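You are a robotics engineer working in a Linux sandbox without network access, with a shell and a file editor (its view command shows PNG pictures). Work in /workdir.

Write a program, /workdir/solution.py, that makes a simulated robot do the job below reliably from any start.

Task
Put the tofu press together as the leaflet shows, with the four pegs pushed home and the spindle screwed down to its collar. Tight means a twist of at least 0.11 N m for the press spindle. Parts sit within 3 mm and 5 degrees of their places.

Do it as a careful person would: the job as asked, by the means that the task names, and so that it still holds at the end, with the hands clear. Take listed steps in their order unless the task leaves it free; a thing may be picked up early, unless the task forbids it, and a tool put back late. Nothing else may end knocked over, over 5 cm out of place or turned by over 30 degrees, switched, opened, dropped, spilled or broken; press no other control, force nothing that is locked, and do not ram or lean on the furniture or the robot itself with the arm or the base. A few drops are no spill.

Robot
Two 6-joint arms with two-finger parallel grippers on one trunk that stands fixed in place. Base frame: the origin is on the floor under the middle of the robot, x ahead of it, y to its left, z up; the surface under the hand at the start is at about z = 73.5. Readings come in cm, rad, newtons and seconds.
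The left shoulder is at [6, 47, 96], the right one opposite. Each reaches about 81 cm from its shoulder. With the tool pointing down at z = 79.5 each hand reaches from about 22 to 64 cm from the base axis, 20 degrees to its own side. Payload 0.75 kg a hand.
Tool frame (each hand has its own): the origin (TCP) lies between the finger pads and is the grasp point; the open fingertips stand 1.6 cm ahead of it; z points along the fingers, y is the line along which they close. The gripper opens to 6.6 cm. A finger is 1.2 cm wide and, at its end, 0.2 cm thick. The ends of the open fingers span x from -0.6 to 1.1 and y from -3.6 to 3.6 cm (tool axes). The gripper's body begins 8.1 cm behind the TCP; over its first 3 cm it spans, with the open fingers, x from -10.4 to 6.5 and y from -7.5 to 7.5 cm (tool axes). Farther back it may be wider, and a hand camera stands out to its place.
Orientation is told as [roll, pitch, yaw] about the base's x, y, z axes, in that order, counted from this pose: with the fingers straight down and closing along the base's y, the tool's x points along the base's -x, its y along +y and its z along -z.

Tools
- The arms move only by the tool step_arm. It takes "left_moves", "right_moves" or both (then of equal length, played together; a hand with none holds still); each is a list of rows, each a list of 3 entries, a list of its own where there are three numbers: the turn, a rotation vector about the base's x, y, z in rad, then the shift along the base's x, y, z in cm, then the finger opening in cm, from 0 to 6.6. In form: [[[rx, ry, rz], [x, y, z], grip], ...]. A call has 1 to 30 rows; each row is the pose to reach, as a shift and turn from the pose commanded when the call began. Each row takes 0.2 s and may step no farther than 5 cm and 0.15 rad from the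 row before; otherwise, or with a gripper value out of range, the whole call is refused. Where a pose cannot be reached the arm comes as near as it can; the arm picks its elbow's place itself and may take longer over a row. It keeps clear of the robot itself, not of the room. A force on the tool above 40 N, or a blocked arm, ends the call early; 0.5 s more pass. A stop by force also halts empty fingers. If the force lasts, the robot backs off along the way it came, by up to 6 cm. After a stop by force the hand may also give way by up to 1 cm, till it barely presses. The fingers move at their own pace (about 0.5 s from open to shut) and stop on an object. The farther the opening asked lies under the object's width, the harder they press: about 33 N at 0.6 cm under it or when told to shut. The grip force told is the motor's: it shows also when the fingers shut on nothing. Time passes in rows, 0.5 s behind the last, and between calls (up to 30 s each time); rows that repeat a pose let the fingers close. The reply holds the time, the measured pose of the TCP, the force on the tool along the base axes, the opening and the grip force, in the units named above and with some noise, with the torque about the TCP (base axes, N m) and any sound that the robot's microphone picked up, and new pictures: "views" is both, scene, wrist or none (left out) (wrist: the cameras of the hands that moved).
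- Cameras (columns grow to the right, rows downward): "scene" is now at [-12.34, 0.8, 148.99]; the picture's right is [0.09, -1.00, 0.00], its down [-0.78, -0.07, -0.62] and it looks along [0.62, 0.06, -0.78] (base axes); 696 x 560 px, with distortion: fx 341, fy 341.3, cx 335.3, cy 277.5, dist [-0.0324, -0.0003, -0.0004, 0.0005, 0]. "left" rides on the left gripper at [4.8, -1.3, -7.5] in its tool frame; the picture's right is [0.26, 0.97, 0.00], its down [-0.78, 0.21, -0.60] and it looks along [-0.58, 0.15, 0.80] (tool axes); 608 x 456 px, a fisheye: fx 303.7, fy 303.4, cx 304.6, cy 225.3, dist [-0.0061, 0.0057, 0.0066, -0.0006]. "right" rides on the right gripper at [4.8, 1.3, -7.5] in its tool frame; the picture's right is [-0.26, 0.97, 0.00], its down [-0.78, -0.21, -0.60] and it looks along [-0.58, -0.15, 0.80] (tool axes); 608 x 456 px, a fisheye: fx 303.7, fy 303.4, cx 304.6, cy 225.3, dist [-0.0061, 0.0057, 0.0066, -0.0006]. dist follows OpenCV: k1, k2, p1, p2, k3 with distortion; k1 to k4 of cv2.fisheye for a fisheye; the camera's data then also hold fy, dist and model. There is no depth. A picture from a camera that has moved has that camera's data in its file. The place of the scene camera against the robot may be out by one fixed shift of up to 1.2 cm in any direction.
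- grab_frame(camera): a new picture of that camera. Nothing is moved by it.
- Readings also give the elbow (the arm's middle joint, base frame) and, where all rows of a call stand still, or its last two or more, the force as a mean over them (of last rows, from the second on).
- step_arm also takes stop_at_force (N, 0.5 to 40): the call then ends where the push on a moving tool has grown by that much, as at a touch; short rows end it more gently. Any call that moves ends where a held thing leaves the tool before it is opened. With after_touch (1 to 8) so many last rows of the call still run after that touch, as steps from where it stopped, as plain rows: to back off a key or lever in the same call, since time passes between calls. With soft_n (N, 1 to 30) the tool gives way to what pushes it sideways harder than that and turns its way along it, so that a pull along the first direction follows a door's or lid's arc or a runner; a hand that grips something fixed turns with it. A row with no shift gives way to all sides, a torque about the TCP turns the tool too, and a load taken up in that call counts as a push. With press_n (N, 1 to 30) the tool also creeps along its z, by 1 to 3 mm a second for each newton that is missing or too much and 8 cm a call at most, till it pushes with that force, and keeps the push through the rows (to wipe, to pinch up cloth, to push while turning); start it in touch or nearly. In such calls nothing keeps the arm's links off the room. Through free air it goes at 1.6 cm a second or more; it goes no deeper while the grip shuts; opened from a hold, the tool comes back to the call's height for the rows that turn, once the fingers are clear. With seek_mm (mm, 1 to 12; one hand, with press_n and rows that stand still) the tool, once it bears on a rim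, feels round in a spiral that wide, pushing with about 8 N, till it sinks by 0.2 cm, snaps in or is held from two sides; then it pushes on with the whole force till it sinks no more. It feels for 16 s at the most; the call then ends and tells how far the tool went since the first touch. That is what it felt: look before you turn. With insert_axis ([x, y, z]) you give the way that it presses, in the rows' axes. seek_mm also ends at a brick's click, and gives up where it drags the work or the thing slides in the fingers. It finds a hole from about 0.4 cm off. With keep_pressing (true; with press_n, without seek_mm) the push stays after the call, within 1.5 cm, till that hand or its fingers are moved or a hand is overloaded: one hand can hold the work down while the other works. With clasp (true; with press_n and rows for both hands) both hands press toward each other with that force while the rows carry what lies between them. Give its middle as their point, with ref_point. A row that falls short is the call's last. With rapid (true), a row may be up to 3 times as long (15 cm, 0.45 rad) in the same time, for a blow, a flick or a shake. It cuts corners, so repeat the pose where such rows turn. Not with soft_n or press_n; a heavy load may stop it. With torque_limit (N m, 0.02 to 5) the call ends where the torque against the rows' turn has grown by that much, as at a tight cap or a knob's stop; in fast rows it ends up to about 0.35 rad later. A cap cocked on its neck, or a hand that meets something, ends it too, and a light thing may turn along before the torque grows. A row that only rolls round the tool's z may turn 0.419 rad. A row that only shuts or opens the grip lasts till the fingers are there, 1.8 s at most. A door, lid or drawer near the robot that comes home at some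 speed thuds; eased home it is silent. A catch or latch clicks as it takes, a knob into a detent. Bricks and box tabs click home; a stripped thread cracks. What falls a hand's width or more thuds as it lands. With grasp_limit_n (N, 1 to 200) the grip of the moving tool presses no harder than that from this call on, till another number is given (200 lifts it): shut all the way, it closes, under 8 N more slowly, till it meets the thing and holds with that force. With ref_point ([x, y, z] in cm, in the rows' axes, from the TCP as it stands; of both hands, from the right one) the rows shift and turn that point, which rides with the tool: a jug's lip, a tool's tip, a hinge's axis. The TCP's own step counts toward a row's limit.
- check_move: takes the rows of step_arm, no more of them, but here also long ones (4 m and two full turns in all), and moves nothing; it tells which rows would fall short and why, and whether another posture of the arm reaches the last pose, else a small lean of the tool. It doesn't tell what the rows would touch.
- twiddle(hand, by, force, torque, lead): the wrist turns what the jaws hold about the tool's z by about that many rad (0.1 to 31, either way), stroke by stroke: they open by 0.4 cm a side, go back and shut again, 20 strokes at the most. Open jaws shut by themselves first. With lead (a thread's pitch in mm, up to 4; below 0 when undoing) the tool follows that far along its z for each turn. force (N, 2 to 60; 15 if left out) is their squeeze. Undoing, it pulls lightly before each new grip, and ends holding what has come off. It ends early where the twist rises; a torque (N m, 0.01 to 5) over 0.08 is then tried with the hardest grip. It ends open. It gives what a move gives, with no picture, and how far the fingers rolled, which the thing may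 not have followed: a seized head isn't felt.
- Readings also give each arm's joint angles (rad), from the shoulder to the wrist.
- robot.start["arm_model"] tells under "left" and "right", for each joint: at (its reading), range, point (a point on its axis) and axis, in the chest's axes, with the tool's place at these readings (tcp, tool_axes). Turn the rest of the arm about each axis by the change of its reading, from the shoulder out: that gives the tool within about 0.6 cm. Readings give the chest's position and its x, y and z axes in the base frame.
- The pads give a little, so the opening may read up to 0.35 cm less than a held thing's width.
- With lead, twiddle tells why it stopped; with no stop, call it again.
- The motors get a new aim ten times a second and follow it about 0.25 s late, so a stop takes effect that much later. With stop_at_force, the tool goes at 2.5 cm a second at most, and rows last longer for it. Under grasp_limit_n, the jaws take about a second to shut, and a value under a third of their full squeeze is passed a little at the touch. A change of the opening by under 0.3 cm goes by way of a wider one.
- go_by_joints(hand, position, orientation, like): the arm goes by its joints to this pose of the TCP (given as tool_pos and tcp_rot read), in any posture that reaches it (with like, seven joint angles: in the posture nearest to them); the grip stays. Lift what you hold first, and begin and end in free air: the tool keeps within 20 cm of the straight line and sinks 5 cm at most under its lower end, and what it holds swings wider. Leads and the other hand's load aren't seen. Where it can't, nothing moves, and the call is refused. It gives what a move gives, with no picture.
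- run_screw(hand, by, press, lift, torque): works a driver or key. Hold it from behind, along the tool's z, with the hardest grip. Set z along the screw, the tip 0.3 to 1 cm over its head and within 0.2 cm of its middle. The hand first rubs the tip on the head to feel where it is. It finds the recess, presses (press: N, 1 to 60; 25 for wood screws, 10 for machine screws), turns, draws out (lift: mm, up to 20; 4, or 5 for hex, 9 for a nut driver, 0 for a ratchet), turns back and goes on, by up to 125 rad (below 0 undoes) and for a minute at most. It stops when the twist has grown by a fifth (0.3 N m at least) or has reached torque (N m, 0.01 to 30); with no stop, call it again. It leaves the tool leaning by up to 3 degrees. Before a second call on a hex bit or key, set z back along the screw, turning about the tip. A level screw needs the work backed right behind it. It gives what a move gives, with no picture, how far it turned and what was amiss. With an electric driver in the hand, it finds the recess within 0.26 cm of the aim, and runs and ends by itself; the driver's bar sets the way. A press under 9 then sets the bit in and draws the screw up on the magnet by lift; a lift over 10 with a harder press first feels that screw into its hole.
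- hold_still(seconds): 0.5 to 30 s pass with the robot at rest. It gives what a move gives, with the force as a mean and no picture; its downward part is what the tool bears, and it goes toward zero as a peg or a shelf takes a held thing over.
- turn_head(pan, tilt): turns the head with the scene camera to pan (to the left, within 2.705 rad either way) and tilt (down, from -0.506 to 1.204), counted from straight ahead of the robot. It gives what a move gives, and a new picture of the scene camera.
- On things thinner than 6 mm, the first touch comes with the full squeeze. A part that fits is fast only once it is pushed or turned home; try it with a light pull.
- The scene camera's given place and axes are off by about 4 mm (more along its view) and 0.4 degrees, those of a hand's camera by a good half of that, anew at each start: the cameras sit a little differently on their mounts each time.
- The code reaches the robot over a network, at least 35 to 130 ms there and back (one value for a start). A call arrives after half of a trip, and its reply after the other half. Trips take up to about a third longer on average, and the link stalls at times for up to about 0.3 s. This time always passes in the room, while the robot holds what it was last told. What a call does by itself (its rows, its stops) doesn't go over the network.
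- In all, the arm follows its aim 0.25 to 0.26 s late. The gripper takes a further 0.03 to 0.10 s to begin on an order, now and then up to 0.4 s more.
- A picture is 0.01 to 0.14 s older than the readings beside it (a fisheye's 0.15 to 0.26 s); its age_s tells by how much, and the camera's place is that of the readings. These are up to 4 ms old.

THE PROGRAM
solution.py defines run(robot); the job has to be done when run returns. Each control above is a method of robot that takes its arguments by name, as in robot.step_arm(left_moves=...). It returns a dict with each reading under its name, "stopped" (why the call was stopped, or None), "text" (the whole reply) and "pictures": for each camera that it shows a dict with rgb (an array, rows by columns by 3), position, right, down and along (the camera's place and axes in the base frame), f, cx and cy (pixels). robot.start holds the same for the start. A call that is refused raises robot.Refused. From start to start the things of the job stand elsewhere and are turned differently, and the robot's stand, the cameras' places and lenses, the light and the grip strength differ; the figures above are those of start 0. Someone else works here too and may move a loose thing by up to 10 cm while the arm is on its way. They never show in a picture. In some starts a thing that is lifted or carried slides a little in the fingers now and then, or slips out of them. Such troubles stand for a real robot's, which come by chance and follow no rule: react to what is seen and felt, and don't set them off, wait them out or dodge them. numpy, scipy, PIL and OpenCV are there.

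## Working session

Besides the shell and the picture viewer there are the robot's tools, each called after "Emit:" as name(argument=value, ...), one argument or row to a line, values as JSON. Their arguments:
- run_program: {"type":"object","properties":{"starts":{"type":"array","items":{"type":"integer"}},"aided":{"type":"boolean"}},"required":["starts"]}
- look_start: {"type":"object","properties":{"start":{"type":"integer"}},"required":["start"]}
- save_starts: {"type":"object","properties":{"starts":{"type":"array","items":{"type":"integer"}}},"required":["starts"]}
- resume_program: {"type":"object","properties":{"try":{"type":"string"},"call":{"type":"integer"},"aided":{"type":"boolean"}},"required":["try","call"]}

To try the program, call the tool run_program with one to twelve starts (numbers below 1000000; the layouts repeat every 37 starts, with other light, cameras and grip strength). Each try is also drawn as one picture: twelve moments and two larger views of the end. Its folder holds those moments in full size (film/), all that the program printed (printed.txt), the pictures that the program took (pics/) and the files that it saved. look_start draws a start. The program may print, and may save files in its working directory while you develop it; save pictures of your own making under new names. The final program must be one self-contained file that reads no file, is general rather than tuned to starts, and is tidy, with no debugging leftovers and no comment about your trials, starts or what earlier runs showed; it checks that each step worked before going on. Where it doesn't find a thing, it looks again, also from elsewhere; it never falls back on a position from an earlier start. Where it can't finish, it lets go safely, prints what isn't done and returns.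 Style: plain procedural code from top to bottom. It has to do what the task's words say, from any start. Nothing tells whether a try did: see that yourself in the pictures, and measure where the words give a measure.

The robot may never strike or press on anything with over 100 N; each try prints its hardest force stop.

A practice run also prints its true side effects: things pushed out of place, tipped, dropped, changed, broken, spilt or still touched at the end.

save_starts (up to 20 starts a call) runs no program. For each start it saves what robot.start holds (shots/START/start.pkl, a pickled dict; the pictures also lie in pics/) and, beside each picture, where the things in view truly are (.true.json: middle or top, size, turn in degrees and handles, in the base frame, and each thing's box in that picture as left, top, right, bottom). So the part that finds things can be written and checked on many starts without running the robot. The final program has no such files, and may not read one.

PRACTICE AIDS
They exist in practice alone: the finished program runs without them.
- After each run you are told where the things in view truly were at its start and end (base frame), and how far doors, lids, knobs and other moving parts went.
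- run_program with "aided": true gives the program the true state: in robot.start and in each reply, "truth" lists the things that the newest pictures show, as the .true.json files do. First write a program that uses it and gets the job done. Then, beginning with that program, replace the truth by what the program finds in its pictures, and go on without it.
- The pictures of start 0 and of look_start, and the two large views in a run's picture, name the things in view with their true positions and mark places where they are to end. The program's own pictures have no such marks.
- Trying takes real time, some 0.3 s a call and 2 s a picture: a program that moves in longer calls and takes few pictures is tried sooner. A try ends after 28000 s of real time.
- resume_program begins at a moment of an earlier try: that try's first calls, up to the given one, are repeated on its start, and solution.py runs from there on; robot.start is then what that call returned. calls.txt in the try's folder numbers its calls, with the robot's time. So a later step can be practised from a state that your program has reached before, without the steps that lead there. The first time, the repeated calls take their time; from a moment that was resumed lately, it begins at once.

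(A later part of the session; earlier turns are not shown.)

```bash
cd /workdir; cat src/30_state.py src/40_vision.py
```

```text
# ---------------------------------------------------------------- the pose estimate

# A node has a pose in its parent's axes and six slots in the covariance. A hand hangs on its
# arm's joint readings plus their unknown offsets; its own pose is the small error left over.
NAMES = [hand + end for hand in HANDS for end in (" joints", "", " camera")] + ["scene camera", "mat", *PARTS]
SLOTS = {name: slice(6 * k, 6 * k + 6) for k, name in enumerate(NAMES)}
SIZE = 6 * len(NAMES)
COVARIANCE = np.zeros((SIZE, SIZE))
PARENT, LOCAL = {}, {}
FITTED, SEATS = {}, {}  # the part of each finished job, and each such part's seat in the bed's axes
ARMS = {hand: {} for hand in HANDS}
WANDER = np.array([0.12, 0.12, 0.12, 0.0035, 0.0035, 0.0035])
SLIP = np.array([0.1, 0.01, 0.1, 0.003, 0.03, 0.003])
JOLT = np.array([0.1, 0.1, 0.1, 0.02, 0.02, 0.02])


def locate(name):
    """A node's pose in the base frame, and how that pose moves with the estimate's slots."""
    slope = np.zeros((6, SIZE))
    if name is None:
        return EYE, slope
    if name.endswith("joints"):
        hand = name.split()[0]
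        frames = arm_frames(hand, ARMS[hand]["read"] + LOCAL[name])
        axes = np.array([frame[:3, axis] for frame, axis in zip(frames, JOINT_AXES)])
        slope[:, SLOTS[name]] = np.hstack([np.cross([frame[:3, 3] for frame in frames[:6]], axes), axes]).T
        return frames[6], slope
    pose, slope = locate(PARENT[name])
    pose = pose @ LOCAL[name]
    slope[:, SLOTS[name]] = adjoint(pose)
    return pose, slope


def pose_of(name):
    return locate(name)[0]


def relative(name, base):
    """A node's pose in another's axes, and how it moves in its own axes with the slots."""
    (pose, slope), (base_pose, base_slope) = locate(name), locate(base)
    return inv(base_pose) @ pose, adjoint(inv(pose)) @ (slope - base_slope)


def posture(hand):
    return joints_for(hand, pose_of(hand))


def bodies():
    return [name for name in ("mat", *PARTS) if name in PARENT]


def unknown_parts():
    return [name for name in PARTS if name not in PARENT]


def held_by(hand):
    return next((name for name in PARTS if PARENT.get(name) == hand), None)


def nudge(step):
    for name in PARENT:
        part = step[SLOTS[name]]
        if part.any():
            LOCAL[name] = LOCAL[name] + part if name.endswith("joints") else LOCAL[name] @ from_step(part)


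def loosen(name, spread, frame=None):
    """Add uncertainty to a node, along and about the axes of a frame (its own by default)."""
    carry = np.eye(6) if frame is None else adjoint(inv(pose_of(name)) @ frame)
    COVARIANCE[SLOTS[name], SLOTS[name]] += (carry * np.square(spread)) @ carry.T


def put(name, parent, pose, spread):
    """Start a node afresh at a pose in the base frame, uncertain along the base's axes."""
    PARENT[name], LOCAL[name] = parent, inv(pose_of(parent)) @ pose
    COVARIANCE[SLOTS[name]] = COVARIANCE[:, SLOTS[name]] = 0
    loosen(name, spread, shift(pose[:3, 3]))


def attach(name, parent):
    """Let a part ride on another node from now on."""
    change = np.eye(SIZE)
    LOCAL[name], change[SLOTS[name]] = relative(name, parent)
    PARENT[name] = parent
    COVARIANCE[:] = change @ COVARIANCE @ change.T


def constrain(name, base, expected, spread):
    """Take in that a node is at an expected pose in another's axes, within a spread."""
    pose, slope = relative(name, base)
    gain = COVARIANCE @ slope.T @ inv(slope @ COVARIANCE @ slope.T + np.diag(np.square(spread)))
    nudge(gain @ to_step(inv(pose) @ expected))
    COVARIANCE[:] -= gain @ slope @ COVARIANCE


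def wander(hand, amount):
    """Forget part of what is known of a hand's leftover error, as its arm has moved."""
    keep = np.exp(-amount)
    LOCAL[hand] = from_step(keep * to_step(LOCAL[hand]))
    COVARIANCE[SLOTS[hand]] *= keep
    COVARIANCE[:, SLOTS[hand]] *= keep
    loosen(hand, WANDER * np.sqrt(1 - keep ** 2))


def may_slip(hand, amount):
    """Allow for a hand's load having slid or turned between the pads."""
    if held_by(hand):
        loosen(held_by(hand), amount * SLIP, pose_of(hand) @ shift(PAD))


def remember():
    return dict(PARENT), dict(LOCAL), COVARIANCE.copy()


def restore(state):
    PARENT.clear()
    PARENT.update(state[0])
    LOCAL.update(state[1])
    COVARIANCE[:] = state[2]


def read_joints(reply, hand):
    roll, pitch, yaw = reply[hand + "_tcp_rot"]
    pose = shift(reply[hand + "_tool_pos"]) @ turn(Z, yaw) @ turn(Y, pitch) @ turn(X, roll) @ turn(Y, PI)
    return joints_for(hand, pose)


def stated_pose(picture):
    pose = shift(picture["position"])
    pose[:3, :3] = np.transpose([picture["right"], picture["down"], picture["along"]])
    return from_step(to_step(pose))


def begin_estimate(start):
    for table in (PARENT, FITTED, SEATS):
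        table.clear()
    COVARIANCE[:] = 0
    for hand in HANDS:
        joints, read = hand + " joints", read_joints(start, hand)
        ARMS[hand].update(read=read, width=start[hand + "_grip_width"])
        PARENT[joints], LOCAL[joints] = None, np.zeros(6)
        COVARIANCE[SLOTS[joints], SLOTS[joints]] = np.diag(np.square([0.025, 0.015, 0.015, 0.05, 0.03, 0.04]))
        put(hand, joints, tool_pose(hand, read), WANDER)
        put(hand + " camera", hand, stated_pose(start["pictures"][hand]), [0.25] * 3 + [0.005] * 3)


# ---------------------------------------------------------------- matching edges

def project(picture, points):
    """Pixels of points given in the camera's axes."""
    k, x, y, z = picture["dist"], points[..., X], points[..., Y], points[..., Z]
    if picture["model"] == "fisheye":
        off = np.hypot(x, y) + 1e-9
        angle = np.arctan2(off, z)
        a2 = angle * angle
        scale = angle * (1 + a2 * (k[0] + a2 * (k[1] + a2 * (k[2] + a2 * k[3])))) / off
        u, v = x * scale, y * scale
    else:
        x, y = x / z, y / z
        r2 = x * x + y * y
        scale = 1 + r2 * (k[0] + r2 * (k[1] + r2 * k[4]))
        u = x * scale + 2 * k[2] * x * y + k[3] * (r2 + 2 * x * x)
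        v = y * scale + 2 * k[3] * x * y + k[2] * (r2 + 2 * y * y)
    return np.stack([picture["cx"] + picture["f"] * u, picture["cy"] + picture["fy"] * v], -1)


def in_frame(picture, points, pixels):
    height, width = picture["rgb"].shape[:2]
    return ((pixels > 4) & (pixels < (width - 5, height - 5))).all(-1) & (points[..., Z] > 0.53 * norm(points))


def camera_pose(picture):
    return pose_of(picture["node"]) @ picture["offset"]


def prepare(picture, camera):
    """A picture with its linear colours and with the arms as its camera has them before it."""
    picture = dict(picture, camera=camera, node=camera + " camera", offset=EYE)
    picture["linear"] = cv2.GaussianBlur((picture["rgb"].astype(np.float32) / 255) ** 2.2, (0, 0), 0.6)
    picture["balls"] = arms_before(camera, camera_pose(picture), {hand: posture(hand) for hand in HANDS})
    return picture


def arms_before(camera, view, postures):
    """The balls of both arms in a camera's axes, without the one that the camera is in."""
    balls = []
    for hand in HANDS:
        centres, radii = arm_balls(hand, postures[hand], ARMS[hand]["width"])
        balls.append(np.c_[at(inv(view), centres), radii + (0.15 if hand == camera else 0.25)])
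    balls = np.vstack(balls)
    return balls[norm(balls[:, :3]) > balls[:, 3] + 1]


def arm_depth(balls, rays):
    """How far each ray runs before it meets an arm."""
    along = rays @ balls[:, :3].T
    return np.where(along > np.sqrt(norm(balls[:, :3]) ** 2 - balls[:, 3] ** 2), along, 1e3).min(1)


def solids_in(view, names):
    """The solids of the named bodies in a camera's axes."""
    solids = {key: np.concatenate([model(name)[key] for name in names]) for key in ("half", "round", "material")}
    solids["frames"] = np.concatenate([inv(view) @ pose_of(name) @ model(name)["frames"] for name in names])
    solids["material"] = np.r_[solids["material"], UNKNOWN]
    return solids


def cast(solids, rays, shrink=0.0):
    """Per ray from the camera: the distance to the first solid, and three times its number plus its face's axis."""
    half, centres = solids["half"] - shrink, solids["frames"][:, :3, 3]
    tangent = norm(centres) ** 2 - norm(half) ** 2
    ray, solid = np.nonzero(rays @ centres.T > np.where(tangent > 0, np.sqrt(np.abs(tangent)), -1e9))
    scaled = solids["frames"][:, :3, :3] / half[:, None]
    origin = -np.einsum("mi,mij->mj", centres, scaled)[solid]
    way = np.einsum("ni,nij->nj", rays[ray], scaled[solid]) + 1e-12
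    middle, extent = -origin / way, 1 / np.abs(way)
    k = solids["round"][solid]
    speed = norm(way[k, :2]) ** 2
    nearest = -(origin[k, :2] * way[k, :2]).sum(1) / speed
    chord = nearest ** 2 - (norm(origin[k, :2]) ** 2 - 1) / speed
    middle[k, :2], extent[k, :2] = nearest[:, None], (np.sign(chord) * np.sqrt(np.abs(chord)))[:, None]
    enter = middle - extent
    distance = enter.max(1)
    hits = np.nonzero((distance < (middle + extent).min(1)) & (distance > 0))[0]
    hits = hits[np.argsort(-distance[hits])]
    depth, face = np.full(len(rays), 1e3), np.full(len(rays), -3)
    depth[ray[hits]], face[ray[hits]] = distance[hits], 3 * solid[hits] + enter[hits].argmax(1)
    return depth, face


def finger_edges(opening):
    """Points and directions on the sharp edges of both fingers, in the tool's axes."""
    lines = np.array([[(-2.03, 0.52, -4), (-0.07, -0.01, 1.57)], [(-0.07, -0.01, 1.57), (0.92, -0.01, 1.555)],
                      [(0.92, 0.25, 1.555), (1.745, 1.945, -2.5)]])
    points, along = [], []
    for side, k in grid(BOTH, range(3)):
        start, end = (lines[k] + [0, opening / 2, 0]) * [1, side, 1]
        points.append(np.linspace(start, end, 14)[2:-2])
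        along.append(np.tile(unit(end - start), (10, 1)))
    return np.vstack(points), np.vstack(along)


def outline(name, view):
    """A body's edges and the outlines of its round solids, in a camera's axes."""
    pose = inv(view) @ pose_of(name)
    if name in HANDS:
        points, along = finger_edges(ARMS[name]["width"])
        return at(pose, points), along @ pose[:3, :3].T
    body = model(name)
    points, along = [at(pose, body["points"])], [body["along"] @ pose[:3, :3].T]
    wooden = body["round"] & (body["material"] >= PALE)
    for frame, (radius, _, half) in zip(pose @ body["frames"][wooden], body["half"][wooden]):
        eye = -frame[:3, 3] @ frame[:3, :3]
        heights = np.linspace(-half, half, 2 * max(1, int(half / 0.15)) + 1)[1::2]
        angles = np.arctan2(eye[Y], eye[X]) + np.multiply(BOTH, np.arccos(min(1, radius / norm(eye[:2]))))
        angle, height = grid(angles, heights).T
        points.append(at(frame, np.c_[radius * np.cos(angle), radius * np.sin(angle), height]))
        along.append(np.tile(frame[:3, Z], (len(angle), 1)))
    return np.vstack(points), np.vstack(along)


def expected_edges(picture, names):
    """The edge points of the named bodies that the picture should show."""
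    view = camera_pose(picture)
    solids, outlines = solids_in(view, bodies()), [outline(name, view) for name in names]
    owner = np.concatenate([np.full(len(points), k) for k, (points, _) in enumerate(outlines)])
    points, along = (np.vstack(column) for column in zip(*outlines))
    pixels, rays, distance = project(picture, points), unit(points), norm(points)
    finger = np.array([name in HANDS for name in names])[owner]
    own = np.array([name == picture["camera"] for name in names])[owner]
    k = np.nonzero(in_frame(picture, points, pixels) & (own | ~finger))[0]
    k = k[own[k] | (arm_depth(picture["balls"], rays[k]) > distance[k])]
    k = k[cast(solids, rays[k], 0.01)[0] > distance[k] - 0.005]
    points, pixels, across = points[k], pixels[k], unit(np.cross(rays[k], along[k]))
    tangent = 100 * (project(picture, points + 0.01 * along[k]) - pixels)
    normal = unit(tangent)[:, ::-1] * [-1, 1]
    scale = 100 * ((project(picture, points + 0.01 * across) - pixels) * normal).sum(1, keepdims=True) + 1e-9
    beside = unit(points + across / scale * np.array([-2.6, -0.3, 0.3, 2.6])[:, None, None])
    faces = cast(solids, beside.reshape(-1, 3))[1].reshape(4, -1)
    return dict(owner=owner[k], pixels=pixels, tangent=unit(tangent), normal=normal,
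                slope=np.c_[across, np.cross(points, across)] * scale,
                materials=solids["material"][faces[[0, 3]] // 3] * ~own[k],
                length=np.minimum(1, norm(tangent) / 10),
                lone=own[k] | (faces[0] == faces[1]) & (faces[2] == faces[3]))


def edges_near(picture, edges, reach):
    """Offsets and strengths of the picture's best edges across each expected edge point."""
    offsets = np.arange(-reach - 3, reach + 3.1, 0.5)
    profile = 0
    for aside in (-1.2, 0, 1.2):
        line = (edges["pixels"] + aside * edges["tangent"])[:, None] + offsets[:, None] * edges["normal"][:, None]
        profile += cv2.remap(picture["linear"], line.astype(np.float32), None, cv2.INTER_LINEAR,
                             borderMode=cv2.BORDER_REPLICATE) / 3
    rise, shade = norm(profile[:, 5:-3] - profile[:, 3:-5]), 255 * profile ** (1 / 2.2)
    contrast = (norm(shade[:, 5:-3] - shade[:, 3:-5]) / (shade[:, 4:-4, 1] + 25)) ** 2
    hue = np.log((shade[..., :1] + 6) / (shade[..., :0:-1] + 6))
    change = (COLOURS[edges["materials"][1], :2] - COLOURS[edges["materials"][0], :2])[:, None]
    telling = edges["materials"].all(0)[:, None] & (norm(change) > 0.4)
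    agreement = np.clip(2.5 * ((hue[:, 8:] - hue[:, :-8]) * change).sum(2) / (norm(change) ** 2 + 1e-6), 0.05, 1)
    strength = contrast / (contrast + 0.08 ** 2) * np.where(telling, agreement, 0.7)
    strength = strength[:, 1:-1] * ((rise[:, 1:-1] > rise[:, :-2]) & (rise[:, 1:-1] >= rise[:, 2:]))
    row, best = np.arange(len(rise))[:, None], np.argsort(-strength, axis=1)[:, :4]
    before, peak, after = rise[row, best], rise[row, best + 1], rise[row, best + 2]
    fine = 0.25 * np.clip((before - after) / (before - 2 * peak + after - 1e-9), -1, 1)
    return offsets[best + 5] + fine, strength[row, best]


def gather_edges(pictures, names, reach):
    """Expected and found edges of all pictures, and per picture and body how they move with the slots."""
    found, slopes = [], []
    located = [locate(name)[1] for name in names]
    for number, picture in enumerate(pictures):
        into_camera, own = adjoint(inv(camera_pose(picture))), locate(picture["node"])[1]
        slopes += [into_camera @ (slope - own) for slope in located]
        edges = expected_edges(picture, names)
        if len(edges["owner"]):
            found.append((edges["owner"] + number * len(names), edges["slope"], edges["length"], edges["lone"],
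                          *edges_near(picture, edges, reach)))
    return [np.concatenate(column) for column in zip(*found)], np.array(slopes)


def fit(pictures, names, reaches=(12, 6, 3)):
    """Correct the estimate by the pictures' edges.

    Returns, per body, how much of its edges should show and the share of that which was found.
    """
    total, seen, share = np.zeros(SIZE), np.zeros(len(names)), np.zeros(len(names))
    posterior = COVARIANCE
    for reach in reaches:
        found, slopes = gather_edges(pictures, names, reach)
        if not found:
            break
        group, slope, length, lone, offsets, strength = found
        member = (group == np.arange(len(slopes))[:, None]) * 1.0
        prior = (slopes @ COVARIANCE @ slopes.transpose(0, 2, 1))[group]
        spread = 1.5 * np.sqrt(np.abs(np.einsum("ni,nij,nj->n", slope, prior, slope)))
        outer = (slope[:, :, None] * slope[:, None]).reshape(-1, 36)
        weight = length * np.where(lone, 1, 0.3 if reach > 3 else 0.05)
        step = np.zeros(SIZE)
        for blur in np.geomspace(reach / 2, reach / 5, 6):
            sigma = np.clip(spread, 0.6, blur)
            miss = offsets - (slope * (slopes @ step)[group]).sum(1)[:, None]
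            pull = strength * np.exp(-0.5 * (miss / sigma[:, None]) ** 2)
            match = pull.sum(1) / (pull.sum(1) + 0.12)
            shown, matched = member @ weight, member @ (weight * match)
            trust = np.clip((matched / (shown + 1.5) - (0.2 if reach <= 3 else 0)) / 0.2, 0, 1) / (1 + matched / 80)
            noise = weight * match * trust[group] / (1.6 * sigma) ** 2
            aim = (pull * offsets).sum(1) / (pull.sum(1) + 1e-9)
            stacked = slopes.reshape(-1, SIZE).T
            information = stacked @ (((member * noise) @ outer).reshape(-1, 6, 6) @ slopes).reshape(-1, SIZE)
            posterior = np.linalg.solve(np.eye(SIZE) + COVARIANCE @ information, COVARIANCE)
            step = posterior @ (stacked @ ((member * (noise * aim)) @ slope).ravel() + information @ total) - total
        nudge(step)
        total += step
        seen = shown.reshape(len(pictures), -1).sum(0)
        share = matched.reshape(len(pictures), -1).sum(0) / (seen + 1e-9)
    COVARIANCE[:] = (posterior + posterior.T) / 2
    return dict(zip(names, zip(seen, share)))
```

```bash
cd /workdir; cat src/45_search.py src/60_motion.py src/65_look.py
```

```text
# ---------------------------------------------------------------- finding things by colour

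FLAT = np.array([1, 1, 0, 0, 0, 1])
RESTING = np.array([0.6, 0.6, 0.04, 0.01, 0.01, 0.15])


def likeness(picture):
    """Per pixel and material, how well the colour suits, from 0 to 1."""
    red, green, blue = np.log(255 * picture["linear"] ** (1 / 2.2) + 6).transpose(2, 0, 1)
    colour = np.dstack([red - blue, red - green, green - 4.8])
    mat = (colour < (-0.27, -0.11, 1)).all(2) & (green > 4.1)
    if mat.sum() > 1500:
        colour -= np.median(colour[mat], 0) - COLOURS[BLUE]
    near = np.exp(-0.5 * norm((colour[:, :, None] - np.float32(COLOURS)) / np.float32([0.22, 0.1, 0.6])) ** 2)
    wood = np.clip((colour[..., :1] + colour[..., 1:2] - 0.1) / 0.2, 0, 1)
    suits = np.where(np.arange(len(COLOURS)) >= PALE, wood, 1 - wood) * (0.55 + 0.45 * near)
    suits[..., UNKNOWN] = 0.75
    return suits


def coarse_rays(picture):
    """The rays through every third pixel."""
    height, width = picture["rgb"].shape[:2]
    pixels = grid(np.arange(1.0, height + 1, 3), np.arange(1.0, width + 1, 3))[:, None, ::-1].copy()
    lens = np.array([[picture["f"], 0, picture["cx"]], [0, picture["fy"], picture["cy"]], [0, 0, 1]])
    straighten = cv2.fisheye.undistortPoints if picture["model"] == "fisheye" else cv2.undistortPoints
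    flat = straighten(pixels, lens, np.array(picture["dist"], float))[:, 0]
    return unit(np.c_[flat, np.ones(len(flat))])


def evidence(picture, names):
    """What the named bodies and the arms explain of a picture: depth and material per coarse ray."""
    if "suits" not in picture:
        rays = coarse_rays(picture)
        arms = np.concatenate([arm_depth(picture["balls"], some) for some in np.array_split(rays, 8)])
        picture.update(suits=likeness(picture), rays=rays, arms=arms)
    view = camera_pose(picture)
    depth, material = picture["arms"], np.full(len(picture["arms"]), UNKNOWN)
    if names:
        solids = solids_in(view, names)
        distance, face = cast(solids, picture["rays"])
        depth, material = np.minimum(depth, distance), np.where(distance < depth, solids["material"][face // 3], UNKNOWN)
    return picture, inv(view), depth, material


def support(views, points, materials):
    """How much better the pictures are explained with these points, and how many of them they show."""
    gain = shown = 0
    for picture, into_camera, depth, explained in views:
        local = at(into_camera, points)
        pixels = project(picture, local)
        visible = in_frame(picture, local, pixels)
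        column, row = np.moveaxis(np.rint(pixels * visible[..., None]).astype(int), -1, 0)
        ray = row // 3 * -(-picture["rgb"].shape[1] // 3) + column // 3
        visible &= norm(local) < depth[ray] + 0.3
        better = picture["suits"][row, column, materials] - picture["suits"][row, column, explained[ray]]
        gain, shown = gain + (better * visible).mean(-1), shown + visible.mean(-1)
    return gain, shown


def jiggle(poses, spread):
    """Poses moved at random along and about the base's axes."""
    centre = shift(poses[:, :3, 3])
    return centre @ from_step(RANDOM.normal(size=(len(poses), 6)) * spread) @ inv(centre) @ poses


def climb(score, poses, spread, rounds=4):
    """The best-scoring pose near the given ones."""
    for k in range(rounds):
        best = poses[np.argsort(-score(poses))[:8]]
        poses = np.concatenate([best, jiggle(np.repeat(best, 12, 0), np.multiply(spread, 0.65 ** k))])
    return poses[np.argmax(score(poses))]


def resting_poses(name, any_way):
    """How a part may rest at the mat's origin: as laid out, or also as it may have fallen."""
    kind, body, poses = PARTS[name], model(name), []
    for rotation in KINDS[kind][2][:None if any_way else 1]:
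        middle = at(rotation, body["cloud"]).mean(0)
        poses.append(shift((-middle[X], -middle[Y], -at(rotation, body["points"])[:, Z].min())) @ rotation)
    if kind == "peg":
        poses.append(shift((0, 3.4, 1.7)) @ turn(X, PI / 2))
    return poses


def search(name, pictures, any_way):
    """A few poses on the mat at which a part explains colours that the others leave, and how well it does."""
    body, mat = model(name), pose_of("mat")
    views = [evidence(picture, [other for other in bodies() if other != name]) for picture in pictures]

    def score(poses, count=160):
        return support(views, at(poses, body["cloud"][:count]), body["cloud_material"][:count])[0]

    spots, found = mat @ shift(grid(np.arange(-30, 32, 0.9), np.arange(-48, 49, 0.9), [0])), []
    for rest in resting_poses(name, any_way):
        spun = at(turns(16) @ rest, body["cloud"][:16, None])[:, 0] * [0.4, 0.4, 1]
        likely = spots[np.argsort(-support(views, at(spots, spun), body["cloud_material"][:16])[0])[:400]]
        headings = turns(20)[:20 // min(KINDS[PARTS[name]][1], 20) if rest[Z, Z] > 0.99 else 20]
        poses = (likely[:, None] @ headings @ rest).reshape(-1, 4, 4)
        poses = poses[np.argsort(-score(poses, 30))]
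        for _ in range(4):
            if len(poses):
                near = norm((poses - poses[0])[:, :3, 3]) < 2.5
                found.append(climb(score, poses[near][:60], RESTING * FLAT))
                poses = poses[~near]
    least = 0.3 + (max(0, score(pose_of(name))) if name in PARENT else 0)
    return [(pose, gain) for pose, gain in zip(found, score(np.array(found))) if gain > least]


def fit_from(pictures, name, starts, shown=None):
    """Set a node to that of the starting poses from which its edges match best; the first is favoured."""
    before, trials = remember(), []
    for pose in starts:
        LOCAL[name] = inv(pose_of(PARENT[name])) @ pose
        seen, share = fit(pictures, [shown or name], (9, 3))[shown or name]
        trials.append((share * seen / (seen + 4) - 0.02 * bool(trials), LOCAL[name]))
        restore(before)
    quality, LOCAL[name] = max(trials, key=lambda trial: trial[0])
    return quality


def find(name, pictures, any_way=False):
    """Search for a loose part by its colours, and take the pose at which its edges match best."""
    before, best = remember(), (0, remember())
    spins = {"upright": turns(12)[:6], "spindle": turns(18)[:3]}.get(PARTS[name], [EYE])
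    for pose, gain in search(name, pictures, any_way):
        exact = abs(pose[Z, Z]) > 0.99 and not PARTS[name].endswith("side")
        put(name, "mat", pose, RESTING + (0 if exact else np.array([0, 0, 0.2, 0.03, 0.03, 0])))
        quality = fit_from(pictures, name, pose @ spins)
        if quality > 0.48 and quality ** 2 * gain > best[0]:
            best = (quality ** 2 * gain, remember())
        restore(before)
    restore(best[1])
    return best[0] > 0


def find_in_rack(name, pictures):
    """Look for a part in the free slots of its rack."""
    body, views = model(name), [evidence(picture, bodies()) for picture in pictures]
    for slot in RACK_SLOTS.get(PARTS[name], []):
        pose = pose_of("mat") @ slot
        gain, shown = support(views, at(pose, body["cloud"]), body["cloud_material"])
        if gain > 0.25 * shown and all(norm(pose_of(other)[:3, 3] - pose[:3, 3]) > 2 for other in bodies()):
            put(name, "mat", pose, [0.2, 0.1, 0.06, 0.015, 0.015, 0.02])
            return True
    return False


def find_mat(picture):
    body, views = model("mat"), [evidence(picture, [])]
    points = grid(np.linspace(-27.5, 27.5, 18), np.linspace(-44.5, 44.5, 28), [0])
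    poses = shift(grid(np.arange(40, 80, 3), np.arange(-24, 25, 3), [TABLE_HEIGHT - body["points"][:, Z].min()]))
    pose = climb(lambda some: support(views, at(some, points), BLUE)[0], poses, [2, 2, 0, 0, 0, 0.06], 6)
    put("mat", None, pose, [2, 2, 0.3, 0.002, 0.002, 0.03])
    return fit([picture], ["mat"], (14, 12, 6, 3))["mat"][1] > 0.4


def find_hand(hand, picture):
    """Learn how a hand's camera sits, by its fingers, and where the hand truly is, by the parts."""
    camera = hand + " camera"
    fit_from([picture], camera, jiggle(np.tile(pose_of(camera), (24, 1, 1)), [0.2] * 3 + [0] * 3), hand)
    fit([picture], [hand], (3,))
    _, into_camera, arms, unknown = evidence(picture, [])
    view, tool = camera_pose(picture), pose_of(hand)
    solids = solids_in(view, bodies())
    depth, face = cast(solids, picture["rays"])
    materials = solids["material"][face // 3]
    wooden = np.nonzero(face // 3 >= len(model("mat")["half"]))[0]
    k = np.concatenate([RANDOM.permutation(group)[:300] for group in (wooden, np.nonzero(materials == BLUE)[0])])
    points = at(view, picture["rays"][k] * depth[k, None])
    views = [(picture, into_camera, arms, unknown)]

    def score(poses):
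        gain, shown = support(views, at(tool @ inv(poses), points), materials[k])
        return (gain - 0.02) / (shown + 0.03)

    spread = np.array([0.7] * 3 + [0.05] * 3)
    best = climb(score, jiggle(np.tile(tool, (1200, 1, 1)), spread), spread / 2, 6)
    constrain(hand, "mat", inv(pose_of("mat")) @ best, [0.7] * 3 + [0.015] * 3)
    fit([picture], bodies(), (16, 12, 6, 3))


def pin(picture):
    """Fix a picture's camera to the mat, so that it can be used after the camera has moved on."""
    picture.update(offset=inv(pose_of("mat")) @ camera_pose(picture), node="mat")
    return picture


# ---------------------------------------------------------------- moving

# A joint stands off its command by a sag, plus a band of friction against the way it last moved.
# Sag and drag are per unit of the weight's turning load on the joint.
SAG = np.array([0, -7.5, -7.7, -30, -21, 0]) / 1000
BAND = np.array([4.6, 4.0, 4.0, 3.4, 3.4, 6.0]) / 1000
DRAG = np.array([0, 3.4, 3.9, 0, 0, 0]) / 1000
STRIDE = 1.1


def lead(hand, q, way=0):
    """How far the command has to lie beyond a posture that the joints come to in given ways."""
    frames = arm_frames(hand, q)
    masses = np.array([frames[2][:3, 3], frames[4][:3, 3], (frames[6] @ shift((-1, 0, -11)))[:3, 3]])
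    borne = [(0.5, 0.5, 1)] * 2 + [(0, 0.5, 1)] * 4
    load = np.array([np.cross(weights @ (masses - frame[:3, 3]), frame[:3, axis])[Z] / 30
                     for frame, axis, weights in zip(frames, JOINT_AXES, borne)])
    return SAG * load + (BAND + DRAG * np.abs(load)) * way


def begin_arms():
    for hand, arm in ARMS.items():
        arm.update(command=arm["read"] + lead(hand, arm["read"]), grip=WIDE)


def take_readings(reply):
    """Bring the estimate up to a reply's readings, and notice a part that has left a hand."""
    for hand, arm in ARMS.items():
        read = read_joints(reply, hand)
        wander(hand, 1.5 * norm((read - arm["read"]) * JOINT_PACE))
        arm.update(read=read, width=reply[hand + "_grip_width"])
    for hand, arm in ARMS.items():
        name = held_by(hand)
        if name and arm["width"] < max(0.2, arm["holding"] - 1.6):
            attach(name, "bed")
            if name not in SEATS:
                del PARENT[name]
            raise RuntimeError(f"the {PARTS[name]} has slipped out of the {hand} hand")


def rows_for(hand, commands):
    """The rows of one call through joint commands."""
    start, poses = tool_pose(hand, ARMS[hand]["command"]), tool_pose(hand, commands)
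    turned = Rotation.from_matrix(poses[:, :3, :3] @ start[:3, :3].T).as_rotvec()
    return [[a, b, float(ARMS[hand]["grip"])] for a, b in zip(turned.tolist(), (poses - start)[:, :3, 3].tolist())]


def row_count(hand, start, end, stride, swing):
    """How many rows a straight move of the joints takes at a stride in cm and a swing in rad."""
    poses = tool_pose(hand, np.linspace(start, end, 9))
    steps = to_step(inv(poses[:-1]) @ poses[1:])
    return int(8 * max(norm(steps[:, :3]).max() / stride, norm(steps[:, 3:]).max() / swing)) + 1


def send(robot, hand, commands, **options):
    """One call that takes a hand through joint commands; tells why it was stopped, if it was."""
    reply = robot.step_arm(**{hand + "_moves": rows_for(hand, commands)}, **options)
    read = read_joints(reply, hand)
    cut_short = reply["stopped"] or "out of reach" in reply["text"]
    ARMS[hand]["command"] = read + lead(hand, read) if cut_short else commands[-1]
    if reply["stopped"]:
        ARMS[OTHER[hand]]["command"] = read_joints(reply, OTHER[hand])
    take_readings(reply)
    return reply["stopped"]


def follow(robot, hand, path, learning=0.8, **options):
    """Move an arm through postures, a row each, leading every joint by its sag and its friction.

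    In free air a share of what it misses by goes to correct where its command is taken to be.
    A move that may touch learns nothing, and tells whether it was stopped.
    """
    arm = ARMS[hand]
    last, way, aims = arm["read"], np.zeros(6), []
    for wanted in np.array(path) - posture(hand) + arm["read"]:
        moves = np.abs(wanted - last) > 0.0012
        way, last = np.where(moves, np.sign(wanted - last), way), np.where(moves, wanted, last)
        aims.append(np.clip(wanted + lead(hand, wanted, way), JOINT_LOW - 0.12, JOINT_STOPS))
    while aims:
        commands = [arm["command"]]
        while aims and len(commands) <= 30:
            count = row_count(hand, commands[-1], aims[0], 4.7, 0.14)
            commands.append(aims.pop(0) if count == 1 else commands[-1] + (aims[0] - commands[-1]) / count)
        stopped = send(robot, hand, np.array(commands[1:]), **options)
        if stopped and learning:
            raise RuntimeError(f"the {hand} arm was stopped: {stopped}")
        if stopped:
            return True
    missed = arm["command"] - arm["read"] - lead(hand, arm["read"], way)
    arm["command"] = arm["command"] - learning * np.abs(way) * np.clip(missed, -0.04, 0.04)
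    return False


def glide(robot, hand, tool, stride=1.2, learning=0.5):
    """Move the tool straight to a pose."""
    start = pose_of(hand)
    step = to_step(inv(start) @ tool)
    count = int(max(norm(step[:3]), 10 * norm(step[3:])) / stride) + 1
    path = joints_for(hand, start @ from_step(np.outer(np.arange(1, count + 1) / count, step)))
    if leeway(path).min() < -0.1:
        raise RuntimeError(f"the {hand} arm cannot reach")
    return follow(robot, hand, path, learning)


def run_up(hand, tool, heading, pivot):
    """Postures two strides and one stride before a pose, at it, and one stride on along a heading.

    The tool tips a little about the pivot on the way, so that the elbow keeps sliding.
    """
    wrist = tool[:3, 3] - WRIST_TO_TCP * tool[:3, Z]
    outward = unit(wrist - shoulder(hand))
    lever, stretch = np.cross(wrist - pivot, outward), heading @ outward
    tipping = lever / (lever @ lever + 60) * (0 if stretch > 0.3 else min(0, -0.3 - 0.5 * stretch))
    strides = from_step(np.outer((-1, 0, 1), np.r_[STRIDE * heading, tipping]))
    before, there, beyond = joints_for(hand, shift(pivot) @ strides @ shift(-pivot) @ tool)
    if leeway(there) < -0.1:
        raise RuntimeError(f"the {hand} arm cannot reach")
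    step = np.copysign(np.maximum(np.abs(there - before), 0.005), there - before)
    return np.array([there - 2 * step, there - step, there, beyond])


def settle(robot, hand, tool, heading, within, points=(PAD,), attempts=4):
    """Come to a pose, by the same run-up every time, until given points of the tool are read to be there."""
    wanted = at(tool, np.array(points))
    path = run_up(hand, tool, heading, wanted.mean(0))[[0, 0, 1, 2]]
    for attempt, learning in enumerate((0.7, 0.6, 0.4, 0.3)[:attempts]):
        follow(robot, hand, path, learning)
        if off_line(at(pose_of(hand), np.array(points)) - wanted, heading) < within * (1 + attempt / 6):
            break


def off_line(errors, heading):
    """The largest of some errors, with their parts along a heading counting a third."""
    return norm(errors - np.outer(errors @ heading, heading) * 2 / 3).max()


def rest(robot, hand, rows=1):
    return send(robot, hand, np.tile(ARMS[hand]["command"], (rows, 1)))


def set_grip(robot, hand, opening):
    ARMS[hand]["grip"] = opening
    if rest(robot, hand, 2):
        rest(robot, hand, 2)


def get_clear(robot, hand, ways):
    """Draw a hand and its load straight away from what is near, along the freest of the given ways."""
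    distances = np.arange(0, 12.1, 0.5)
    tools = shift(np.multiply.outer(distances, ways)) @ pose_of(hand)
    q = joints_for(hand, tools)
    gaps = np.minimum(2, room(hand, q, ARMS[hand]["width"]))
    merit = gaps + np.cumsum(np.minimum(gaps - gaps[0].clip(max=0), 0) - 9 * (leeway(q) < -0.07), 0)
    k, way = np.unravel_index(np.argmax(merit - 0.03 * distances[:, None]), merit.shape)
    if k:
        glide(robot, hand, tools[k, way], learning=0)


def parking(hand):
    return np.array([-0.25 * SIDE[hand], -0.5, 1.7, 0, 1.7, 0])


def travel(robot, hand, goal, opening=WIDE):
    """Take an arm to a posture by a clear route, sending the other away if it is in the way."""
    arm, other = ARMS[hand], OTHER[hand]
    if norm(goal - posture(hand)) < 0.01 and (held_by(hand) or arm["grip"] == opening):
        return
    size = arm["width"] if held_by(hand) else max(opening, arm["width"])
    crowded = not held_by(other) and room(hand, goal, size) < min(1.5, room(hand, goal, size, []))
    nodes = None if crowded else route(hand, goal, size)
    if nodes is None and not held_by(other) and norm(goal - parking(hand)) > 0:
        travel(robot, other, parking(other))
    for _ in range(2):
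        nodes = route(hand, goal, size) if nodes is None else nodes
    if nodes is None:
        raise RuntimeError(f"the {hand} arm finds no clear way")
    path = [nodes[0]]
    for node in nodes[1:]:
        path += list(np.linspace(path[-1], node, row_count(hand, path[-1], node, 3.9, 0.125) + 1)[1:])
    if not held_by(hand):
        arm["grip"] = opening
    may_slip(hand, 1)
    follow(robot, hand, [0.65 * path[0] + 0.35 * path[1], *path[1:-1], 0.3 * path[-2] + 0.7 * path[-1], path[-1]])


# ---------------------------------------------------------------- looking

def is_seen(quality, name):
    return name in quality and quality[name][0] > 10 and quality[name][1] > 0.5


def slipped_poses(name, widely):
    """Poses to which a held part may have sunk or swung between the pads."""
    pad = pose_of(PARENT[name]) @ shift(PAD)
    sinking = np.r_[unit(-pad[Z, :3] * [1, 0, 1]), 0, 0, 0]
    steps = [np.outer(np.arange(-0.8, 3, 0.4), sinking), np.outer((-0.2, -0.12, -0.06, 0.06, 0.12, 0.2), np.eye(6)[4])]
    if widely:
        steps += [np.outer(RANDOM.uniform(0, 2.5, 60), sinking) + RANDOM.normal(size=(60, 6)) * SLIP * [2, 1, 2, 1, 8, 1],
                  RANDOM.normal(size=(60, 6)) * SLIP * [7, 5, 7, 5, 8, 5]]
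    return pad @ from_step(np.vstack(steps)) @ inv(pad) @ pose_of(name)


def regain(name, pictures):
    """Find a part again that may not be where it was thought to be; True if it is found."""
    pose, parent, slides = pose_of(name), PARENT[name], np.arange(-1.6, 1.7, 0.4)
    if parent in HANDS:
        may_slip(parent, 2)
        present = fit_from(pictures, name, [pose])
        return fit_from(pictures, name, [pose_of(name), *slipped_poses(name, present < 0.5)]) > 0.45
    spread, starts = RESTING, [pose]
    if name == "bed":
        spread, starts = RESTING * [1, 1, 0, 0, 0, 0.4], [pose, *pose @ shift(grid([0], slides, [0]))]
    elif parent == "bed":
        spread, starts = 3 * JOLT, [pose, *pose @ shift(grid([0], [0], slides * 0.7))]
        starts += [pose_of("bed") @ SEATS[name]] if name in SEATS else []
    loosen(name, spread, shift(pose[:3, 3]))
    if fit_from(pictures, name, [*starts, *jiggle(np.tile(pose, (8, 1, 1)), spread)]) > 0.49:
        return True
    return parent == "mat" and find(name, pictures, True) and is_seen(fit(pictures, [name]), name)


def look(robot, cameras=HANDS, doubted=None):
    """Take pictures and correct the estimate by them; returns them and how well each body matched."""
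    rest(robot, "left")
    pictures = [prepare(robot.grab_frame(camera=camera)["pictures"][camera], camera) for camera in cameras]
    for hand in HANDS:
        wander(hand, 0.03)
        may_slip(hand, 0.15)
    for name in bodies()[1:]:
        loosen(name, JOLT / 12 * (FLAT if name == "bed" else 1))
    before = remember()
    quality = fit(pictures, bodies())
    # The bed comes first, as it carries other parts along.
    for names in (bodies()[1:2], bodies()[2:]):
        changed = False
        for name in names:
            if quality[name][0] > 20 and (name == doubted or not is_seen(quality, name)):
                fitted = remember()
                if name == "bed":
                    restore(before)
                if regain(name, pictures):
                    before[1][name], changed = LOCAL[name], True
                    before[2][SLOTS[name], SLOTS[name]] += np.diag(np.square(JOLT * (3 * FLAT if name == "bed" else 2)))
                else:
                    restore(fitted)
        if changed:
            restore(before)
            quality = fit(pictures, bodies())
    return [pin(picture) for picture in pictures], quality


def look_at(robot, hand, points, distance, across=None):
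    """Bring a free hand's camera to where it looks down on some points."""
    q = plan_view(hand, [points], [distance, 1.2 * distance], (0.1, 0.35, 0.6, 0.85), [], across)
    if q is not None:
        travel(robot, hand, q)


def survey(robot, variety=0):
    """Look the whole mat over, from above and with both hands, and find the parts that are not known.

    Variety shifts the viewpoints.
    """
    for hand in HANDS:
        travel(robot, hand, parking(hand))
    pictures = look(robot, ["scene"])[0]
    for hand, x, y in (("left", -10, 25), ("right", -14, -30), ("right", 8, -24), ("left", -4, 0)):
        middle = (x, y, 2) + min(variety, 3) * RANDOM.uniform(-3, 3, 3) * [1, 1, 0]
        look_at(robot, hand, at(pose_of("mat"), middle + grid(np.linspace(-14, 14, 8), np.linspace(-18, 18, 10), [0])), 36)
        pictures += look(robot, [hand])[0]
    for any_way in (False, True):
        for name in unknown_parts():
            if not find_in_rack(name, pictures):
                find(name, pictures, any_way)
    fit(pictures, bodies())


def get_bearings(robot):
    """Find the mat and the large parts with the scene camera, and both hands by those."""
    for hand in HANDS:
        start = posture(hand)
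        above = start - [0, 0.2, 0, 0, 0, 0]
        follow(robot, hand, [above, parking(hand)])
    for pan, tilt in ((0, 0.85), (0.15, 0.75), (-0.15, 0.95)):
        reply = robot.turn_head(pan=pan, tilt=tilt)
        take_readings(reply)
        for name in bodies():
            del PARENT[name]
        put("scene camera", None, stated_pose(reply["pictures"]["scene"]), [0.7] * 3 + [0.008] * 3)
        picture = prepare(reply["pictures"]["scene"], "scene")
        if find_mat(picture):
            for name in sorted(PARTS, reverse=True):
                find_in_rack(name, [picture])
            if find("bed", [picture]):
                break
    else:
        raise RuntimeError("the bed is not to be seen")
    for name in ("beam", "lid"):
        find(name, [picture])
    fit([picture], bodies())
    for hand in HANDS:
        look_at(robot, hand, at(pose_of("bed"), model("bed")["points"][::4]) + (0, 8 * SIDE[hand], 0), 42)
        rest(robot, hand)
        find_hand(hand, prepare(robot.grab_frame(camera=hand)["pictures"][hand], hand))
```

```bash
cd /workdir; cat dev/tail.py; cat dev/lg; cat dev/sm.py; cat dev/dv.py; cat dev/ed.py; ls runs | tail -12
```

```text
# ================= DEV ONLY =================
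import pickle, time, traceback, copy, os, sys, builtins
cv2.setNumThreads(1)
np.set_printoptions(precision=2, suppress=True, linewidth=200)
DEV = dict(n=0, t=0, job=None, pics=0, truth={}, resume=None, stop=None)
def dlog(*a):
    with open('log.txt', 'a') as f: builtins.print(f"{DEV['n']:4d} {DEV['t']:6.1f}", *a, file=f)
def ddump(fn, o):
    with open(fn, 'ab') as f: pickle.dump(o, f)
def print(*a):
    dlog('PRINT', *a)
    if sys.exc_info()[0] and not issubclass(sys.exc_info()[0], RuntimeError): dlog(traceback.format_exc())
    if 'ot done' in str(a[0]): builtins.print(*a)
def dstate():
    p, l, c = remember()
    return dict(parent=p, local=l, cov=c, arms=copy.deepcopy(ARMS), fitted=dict(FITTED), seats=dict(SEATS), n=DEV['n'], job=DEV['job'])
class Spy:
    def __init__(s, r): s.r = r; s.start = r.start; s.Refused = r.Refused
    def __getattr__(s, k):
        def call(**kw):
            o = getattr(s.r, k)(**kw); DEV['n'] += 1; DEV['t'] = o.get('t', DEV['t']); DEV['o'] = o if 't' in o else DEV.get('o')
            ddump('calls.pkl', dict(n=DEV['n'], k=k, kw=kw, who=sys._getframe(1).f_code.co_name, arms=copy.deepcopy(ARMS), r={a: b for a, b in o.items() if a != 'pictures'}))
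            for c, p in (o.get('pictures') or {}).items():
                os.makedirs('p', exist_ok=True)
                pickle.dump(dict(cam=c, pic=dict(p, rgb=cv2.imencode('.jpg', p['rgb'][:, :, ::-1], [1, 96, cv2.IMWRITE_JPEG_SAMPLING_FACTOR, cv2.IMWRITE_JPEG_SAMPLING_FACTOR_444])[1]), state=dstate(), truth=o.get('truth')), open(f"p/{DEV['n']:04d}.pkl", 'wb'))
            for l in o.get('text', '').split('\n'):
                if 'stops so far' not in l and any(w in l.lower() for w in ('sound', 'heard', 'micro', 'reach', 'stop', 'short', 'clear')): dlog('TEXT', l[:300])
            return o
        return call
def _wrap(name, after):
    f = globals()[name]
    def g(*a, **k):
        t = time.process_time(); o = f(*a, **k); after(o, time.process_time() - t, *a, **k); return o
    globals()[name] = g
def _mis():
    j = JOBS.get(DEV['job']); o = ''
    for n in PARTS:
        if j and n in PARENT and 'bed' in PARENT and PARTS[n] == j['kind'] and PARENT[n] != 'mat' and (n not in FITTED.values() or n == 'spindle'):
            e = to_step(inv(nearest_twin(n, goal_of(j))) @ pose_of(n))
            if norm(e[:3]) < 12: o += f" mis{e[:3]}{np.degrees(e[3:]).round(1)}"
    return o
def _follow(st, t, robot, hand, path, *a, **k):
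    e = pose_of(hand)[:3, 3] - tool_pose(hand, np.array(path[-1]))[:3, 3]; f = sys._getframe(2); o = DEV['o']
    dlog(f"{f.f_back.f_code.co_name}.{f.f_code.co_name} {hand[0]} n{len(path)} e{e} F{o[hand + '_force']} M{o[hand + '_ft_torque']} w{o[hand + '_grip_width']}" + _mis() + (' STOPPED' if st else ''))
def _look(o, t, robot, *a, **k):
    q = o[1]; j = JOBS.get(DEV['job'])
    dlog('LOOK', ''.join(p['camera'][0] for p in o[0]), f'{t:.1f}s', ' '.join(f"{n}:{a:.0f}/{b:.2f}" for n, (a, b) in q.items() if a > 8 and (b < .55 or n == 'bed' or j and PARTS.get(n) == j['kind'])), 'bed', to_step(LOCAL['bed'])[[0, 1, 5]] * [1, 1, 57.3] if 'bed' in PARENT else '', _mis())
_wrap('follow', _follow); _wrap('look', _look)
_wrap('regain', lambda o, t, name, *a: dlog('REGAIN', name, o))
_wrap('grip', lambda o, t, robot, hand, name, grasp, width, *a: dlog('GRIP', hand, name, 'w', ARMS[hand]['width'], width, 'at', grasp[:3, 3], 'z', grasp[:3, 2], 'tilt', int(np.degrees(np.arccos(-pose_of(hand)[2, 2]))), 'off', to_step(LOCAL[name] @ grasp)))
_wrap('survey', lambda o, t, *a: dlog('SURVEY', f'{t:.1f}s', {n: pose_of(n)[:3, 3].round(1).tolist() + [round(float(pose_of(n)[2, 2]), 1)] for n in bodies()}, [LOCAL[h + ' joints'] * 1000 for h in HANDS]))
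_wrap('slide', lambda o, t, robot, name, hand, g, w, steps: dlog('SLID', name, hand, to_step(steps[-1]), pose_of(name)[:3, 3], np.degrees(to_step(pose_of(name))[5]).round()))
_carry_on, _run = carry_on, run
def carry_on(robot, step, job):
    if step is draw_bed_near and bed_excess() < 1: return True
    if job['label'] == DEV['stop']: raise SystemError('stop')
    DEV['job'] = job['label']; dlog('JOB', step.__name__, job['label']); pickle.dump(dict(dstate(), t=DEV['t']), open(f"ck_{DEV['n']}.pkl", 'wb'))
    o = _carry_on(robot, step, job)
    if DEV.get('after'): DEV['after'](robot, step, job, o)
    return o
START = int(os.getcwd().split('start')[-1].split('_')[0]) if 'start' in os.getcwd() else -1
def run(robot):
    spy = Spy(robot); t0 = time.time()
    try:
        if robot.start['t'] > 1:
            import glob
            cks = [pickle.load(open(f, 'rb')) for f in glob.glob('/workdir/dev/resume/*.pkl')]
            s = min(cks, key=lambda s: sum(norm(s['arms'][h]['read'] - read_joints(robot.start, h)) for h in HANDS))
            restore((s['parent'], s['local'], s['cov'])); FITTED.update(s['fitted']); SEATS.update(s['seats']); DEV['n'] = s['n']
            for h in HANDS: ARMS[h].update(s['arms'][h])
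            (DEV['resume'] or assemble)(spy); carry_on(spy, withdraw, dict(label='withdrawing')); print('Not done:', [l for l in JOBS if not is_in_place(l)])
        else: _run(spy)
    except Exception:
        dlog(traceback.format_exc()); builtins.print(traceback.format_exc()[-150:])
    pickle.dump(dstate(), open('end.pkl', 'wb'))
    dlog('END', len(FITTED), f'wall {time.time() - t0:.0f} cpu {time.process_time():.0f}')
#!/bin/bash
# lg run from to [grep]
awk -v a=$2 -v b=$3 '$1>=a && $1<=b' /workdir/runs/$1/log.txt | grep -E "${4:-.}" | tr -s ' ' | sed 's/\[ /[/g; s/ \]/]/g; s/, /,/g; s/ M\[[^]]*\]//; s/ w[0-9.]* mis/ mis/' | cut -c1-${W:-170}
"""compact trace of a run: one line per job"""
import re,sys,glob
for d in sys.argv[1:]:
  for f in sorted(glob.glob(f'/workdir/runs/{d}/log.txt')):
    print('==',f.split('/')[-2]);o='';last=''
    for l in open(f):
        w=l.split()
        if len(w)<3 or not w[0].isdigit(): continue
        m=re.search(r'mis\[([^\]]*)\]',l);m=[float(x) for x in m[1].split()] if m else None
        if w[2]=='JOB':
            if not o.endswith(':'): print(o)
            o=f"{w[0]} t{float(w[1]):.0f} {w[3][:3]} {' '.join(w[4:])}:"
        elif w[2]=='GRIP': o+=' G'+w[3][0]+re.search(r'tilt (\d+)',l)[1]
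        elif w[2]=='PRINT': o+=' !'+' '.join(w[3:]).split(':',1)[-1][:34].replace(' the ',' ')
        elif w[2]=='REGAIN' and w[-1]=='True' and '-r' in sys.argv: o+=' R'+w[3][:3]
        elif w[2]=='SLID': o+=' SLID'+w[3]
        elif w[2]=='END': o+=' '+' '.join(w[2:])
        elif w[2].startswith('line_up'): o+='.';last='L'
        elif w[2].endswith('start_in'): last='S'
        elif w[2].endswith('rub'): o+='~';last='r'
        elif w[2].startswith('push_home'): last='P'
        elif w[2].startswith('centre'): last='C'
        elif w[2].startswith('place.glide'): last='^'
        elif w[2].startswith('get_clear'): last='='
        elif w[2].endswith('tighten'): last='T'+'!'*(w[-1]=='STOPPED')
        elif w[2]=='LOOK' and last:
            if m: o+=(f"{10*(m[0]**2+m[1]**2)**.5:.1f} " if last=='L' else f"{last}{m[2]:.2f} " if last!='^' else '^')
            last=''
    print(o)
import os
os.environ['OPENBLAS_NUM_THREADS']='1'
import pickle,json,time,sys
import sol
from sol import *
np.set_printoptions(precision=3,suppress=True,linewidth=170)
KIND={'press bed':'bed','long mould side':'long side','short mould side':'short side','drain slat':'slat','press upright':'upright','locking peg':'peg','press lid':'lid','round pressure block':'block','press beam':'beam'}
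def tpose(t):
    k=KIND[t['name']]; T=shift(t['centre'])@turn(Z,np.radians(t['yaw']))
    if k=='peg': return k,T@turn(X,PI/2)@shift((0,0,-3.4))
    return k,T@shift((0,0,-t['size'][2]/2))
def truth(s):
    T={}
    for c in ['scene','left','right']:
        for t in json.load(open(f'/workdir/shots/{s%37}/pics/000_{c}.true.json'))['things']: T[(t['name'],tuple(t['centre']))]=t
    out={}
    for t in T.values():
        k,P=tpose(t); out[next(n for n in PARTS if PARTS[n]==k and n not in out)]=P
    o=np.mean([T[:2,3] for k,T in out.items() if 'long' in k],0)-[46,41.25]
    return {'mat':shift((56.5+o[0],2.5+o[1],74.7)),**out}
def draw(pic,names=None,k=2,gam=.75,balls=False):
    im=cv2.resize((255*(pic['rgb'][:,:,::-1]/255)**gam).astype(np.uint8),None,fx=k,fy=k,interpolation=cv2.INTER_CUBIC)
    e=expected_edges(pic,names or bodies())
    if balls:
        b=pic['balls']
        for c in b[b[:,2]>0]:
            a=unit(np.cross(c[:3],[1,.1,0]));d=unit(np.cross(c[:3],a));t=np.linspace(0,6.28,20)[:,None]
            cv2.polylines(im,[((project(pic,c[:3]+c[3]*(a*np.cos(t)+d*np.sin(t)))+.5)*k).astype(np.int32)],True,(255,120,0))
    for u,c in zip(e['pixels'],e['lone']):
        cv2.circle(im,tuple(np.round(((u+.5)*k-.5)*16).astype(int).tolist()),8,(0,255,0) if c else (0,255,255),-1,cv2.LINE_AA,4)
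    return im
def tile(ims,n,f='/workdir/dev/a.png'):
    H=max(i.shape[0] for i in ims);W=max(i.shape[1] for i in ims)
    ims=[cv2.copyMakeBorder(i,0,H-i.shape[0],0,W-i.shape[1],0) for i in ims]; ims+=[ims[0]*0]*(-len(ims)%n)
    cv2.imwrite(f,np.vstack([np.hstack(ims[i:i+n]) for i in range(0,len(ims),n)]))
def load(d,n,refit=True):
    """a logged picture with the estimate of that moment"""
    r=pickle.load(open(f'/workdir/runs/{d}/p/{n:04d}.pkl','rb'));s=r['state']
    restore((s['parent'],s['local'],s['cov']));FITTED.clear();FITTED.update(s['fitted']);SEATS.clear();SEATS.update(s.get('seats') or {n:LOCAL[n] for n in FITTED.values()})
    for h in HANDS: ARMS[h].update(s['arms'][h])
    pic=prepare(dict(r['pic'],rgb=cv2.imdecode(r['pic']['rgb'],1)[:,:,::-1]),r['cam'])
    if refit: pic['q']=fit([pic],bodies())
    return pic
def pics(d): return sorted(int(f[:4]) for f in os.listdir(f'/workdir/runs/{d}/p'))
def wire(im,pic,name,k=2,first=1):
    b=model(name);V=inv(camera_pose(pic))@pose_of(name)
    for f,hf,rd in list(zip(b['frames'],b['half'],b['round']))[first:]:
        P=at(V@f,solid_edges(hf,rd)[0]);P=P[P[:,2]>1]
        for u in project(pic,P): cv2.circle(im,tuple(np.round(((u+.5)*k-.5)*16).astype(int).tolist()),8,(0,0,255),-1,cv2.LINE_AA,4)
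    return im
def crop(im,pic,p,w,h,k=2):
    u=(project(pic,at(inv(camera_pose(pic)),np.array(p,float)[None]))[0]*k).astype(int);x,y=max(0,u[0]-w//2),max(0,u[1]-h//2);return im[y:y+h,x:x+w]
def state(d,n=None):
    import glob
    f=f'/workdir/runs/{d}/end.pkl' if n is None else max((f for f in glob.glob(f'/workdir/runs/{d}/ck_*.pkl') if int(f.split('_')[-1][:-4])<=n),key=lambda f:int(f.split('_')[-1][:-4]))
    s=pickle.load(open(f,'rb'));restore((s['parent'],s['local'],s['cov']));FITTED.clear();FITTED.update(s['fitted']);SEATS.clear();SEATS.update(s.get('seats') or {n:LOCAL[n] for n in FITTED.values()})
    for h in HANDS: ARMS[h].update(s['arms'][h])
def sub(f,a,b,n=1):
    import glob
    f=glob.glob(f'/workdir/src/{f}*')[0];s=open(f).read();assert a in s,(f,a);open(f,'w').write(s.replace(a,b) if n==0 else s.replace(a,b,n))
def func(f,name,new):
    """replace a top-level function"""
    import glob,re
    f=glob.glob(f'/workdir/src/{f}*')[0];s=open(f).read();m=re.search(r'^def '+name+r'\(.*?(?=^[^\s]|\Z)',s,re.S|re.M);assert m,name
    tail=m[0][len(m[0].rstrip('\n')):]
    open(f,'w').write(s[:m.start()]+(new.strip('\n')+tail if new.strip() else '')+s[m.end():])
012_start15
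012_start17
012_start2
012_start20
012_start22
012_start9
013_start103
013_start37
013_start38
013_start59
013_start73
013_start78
```

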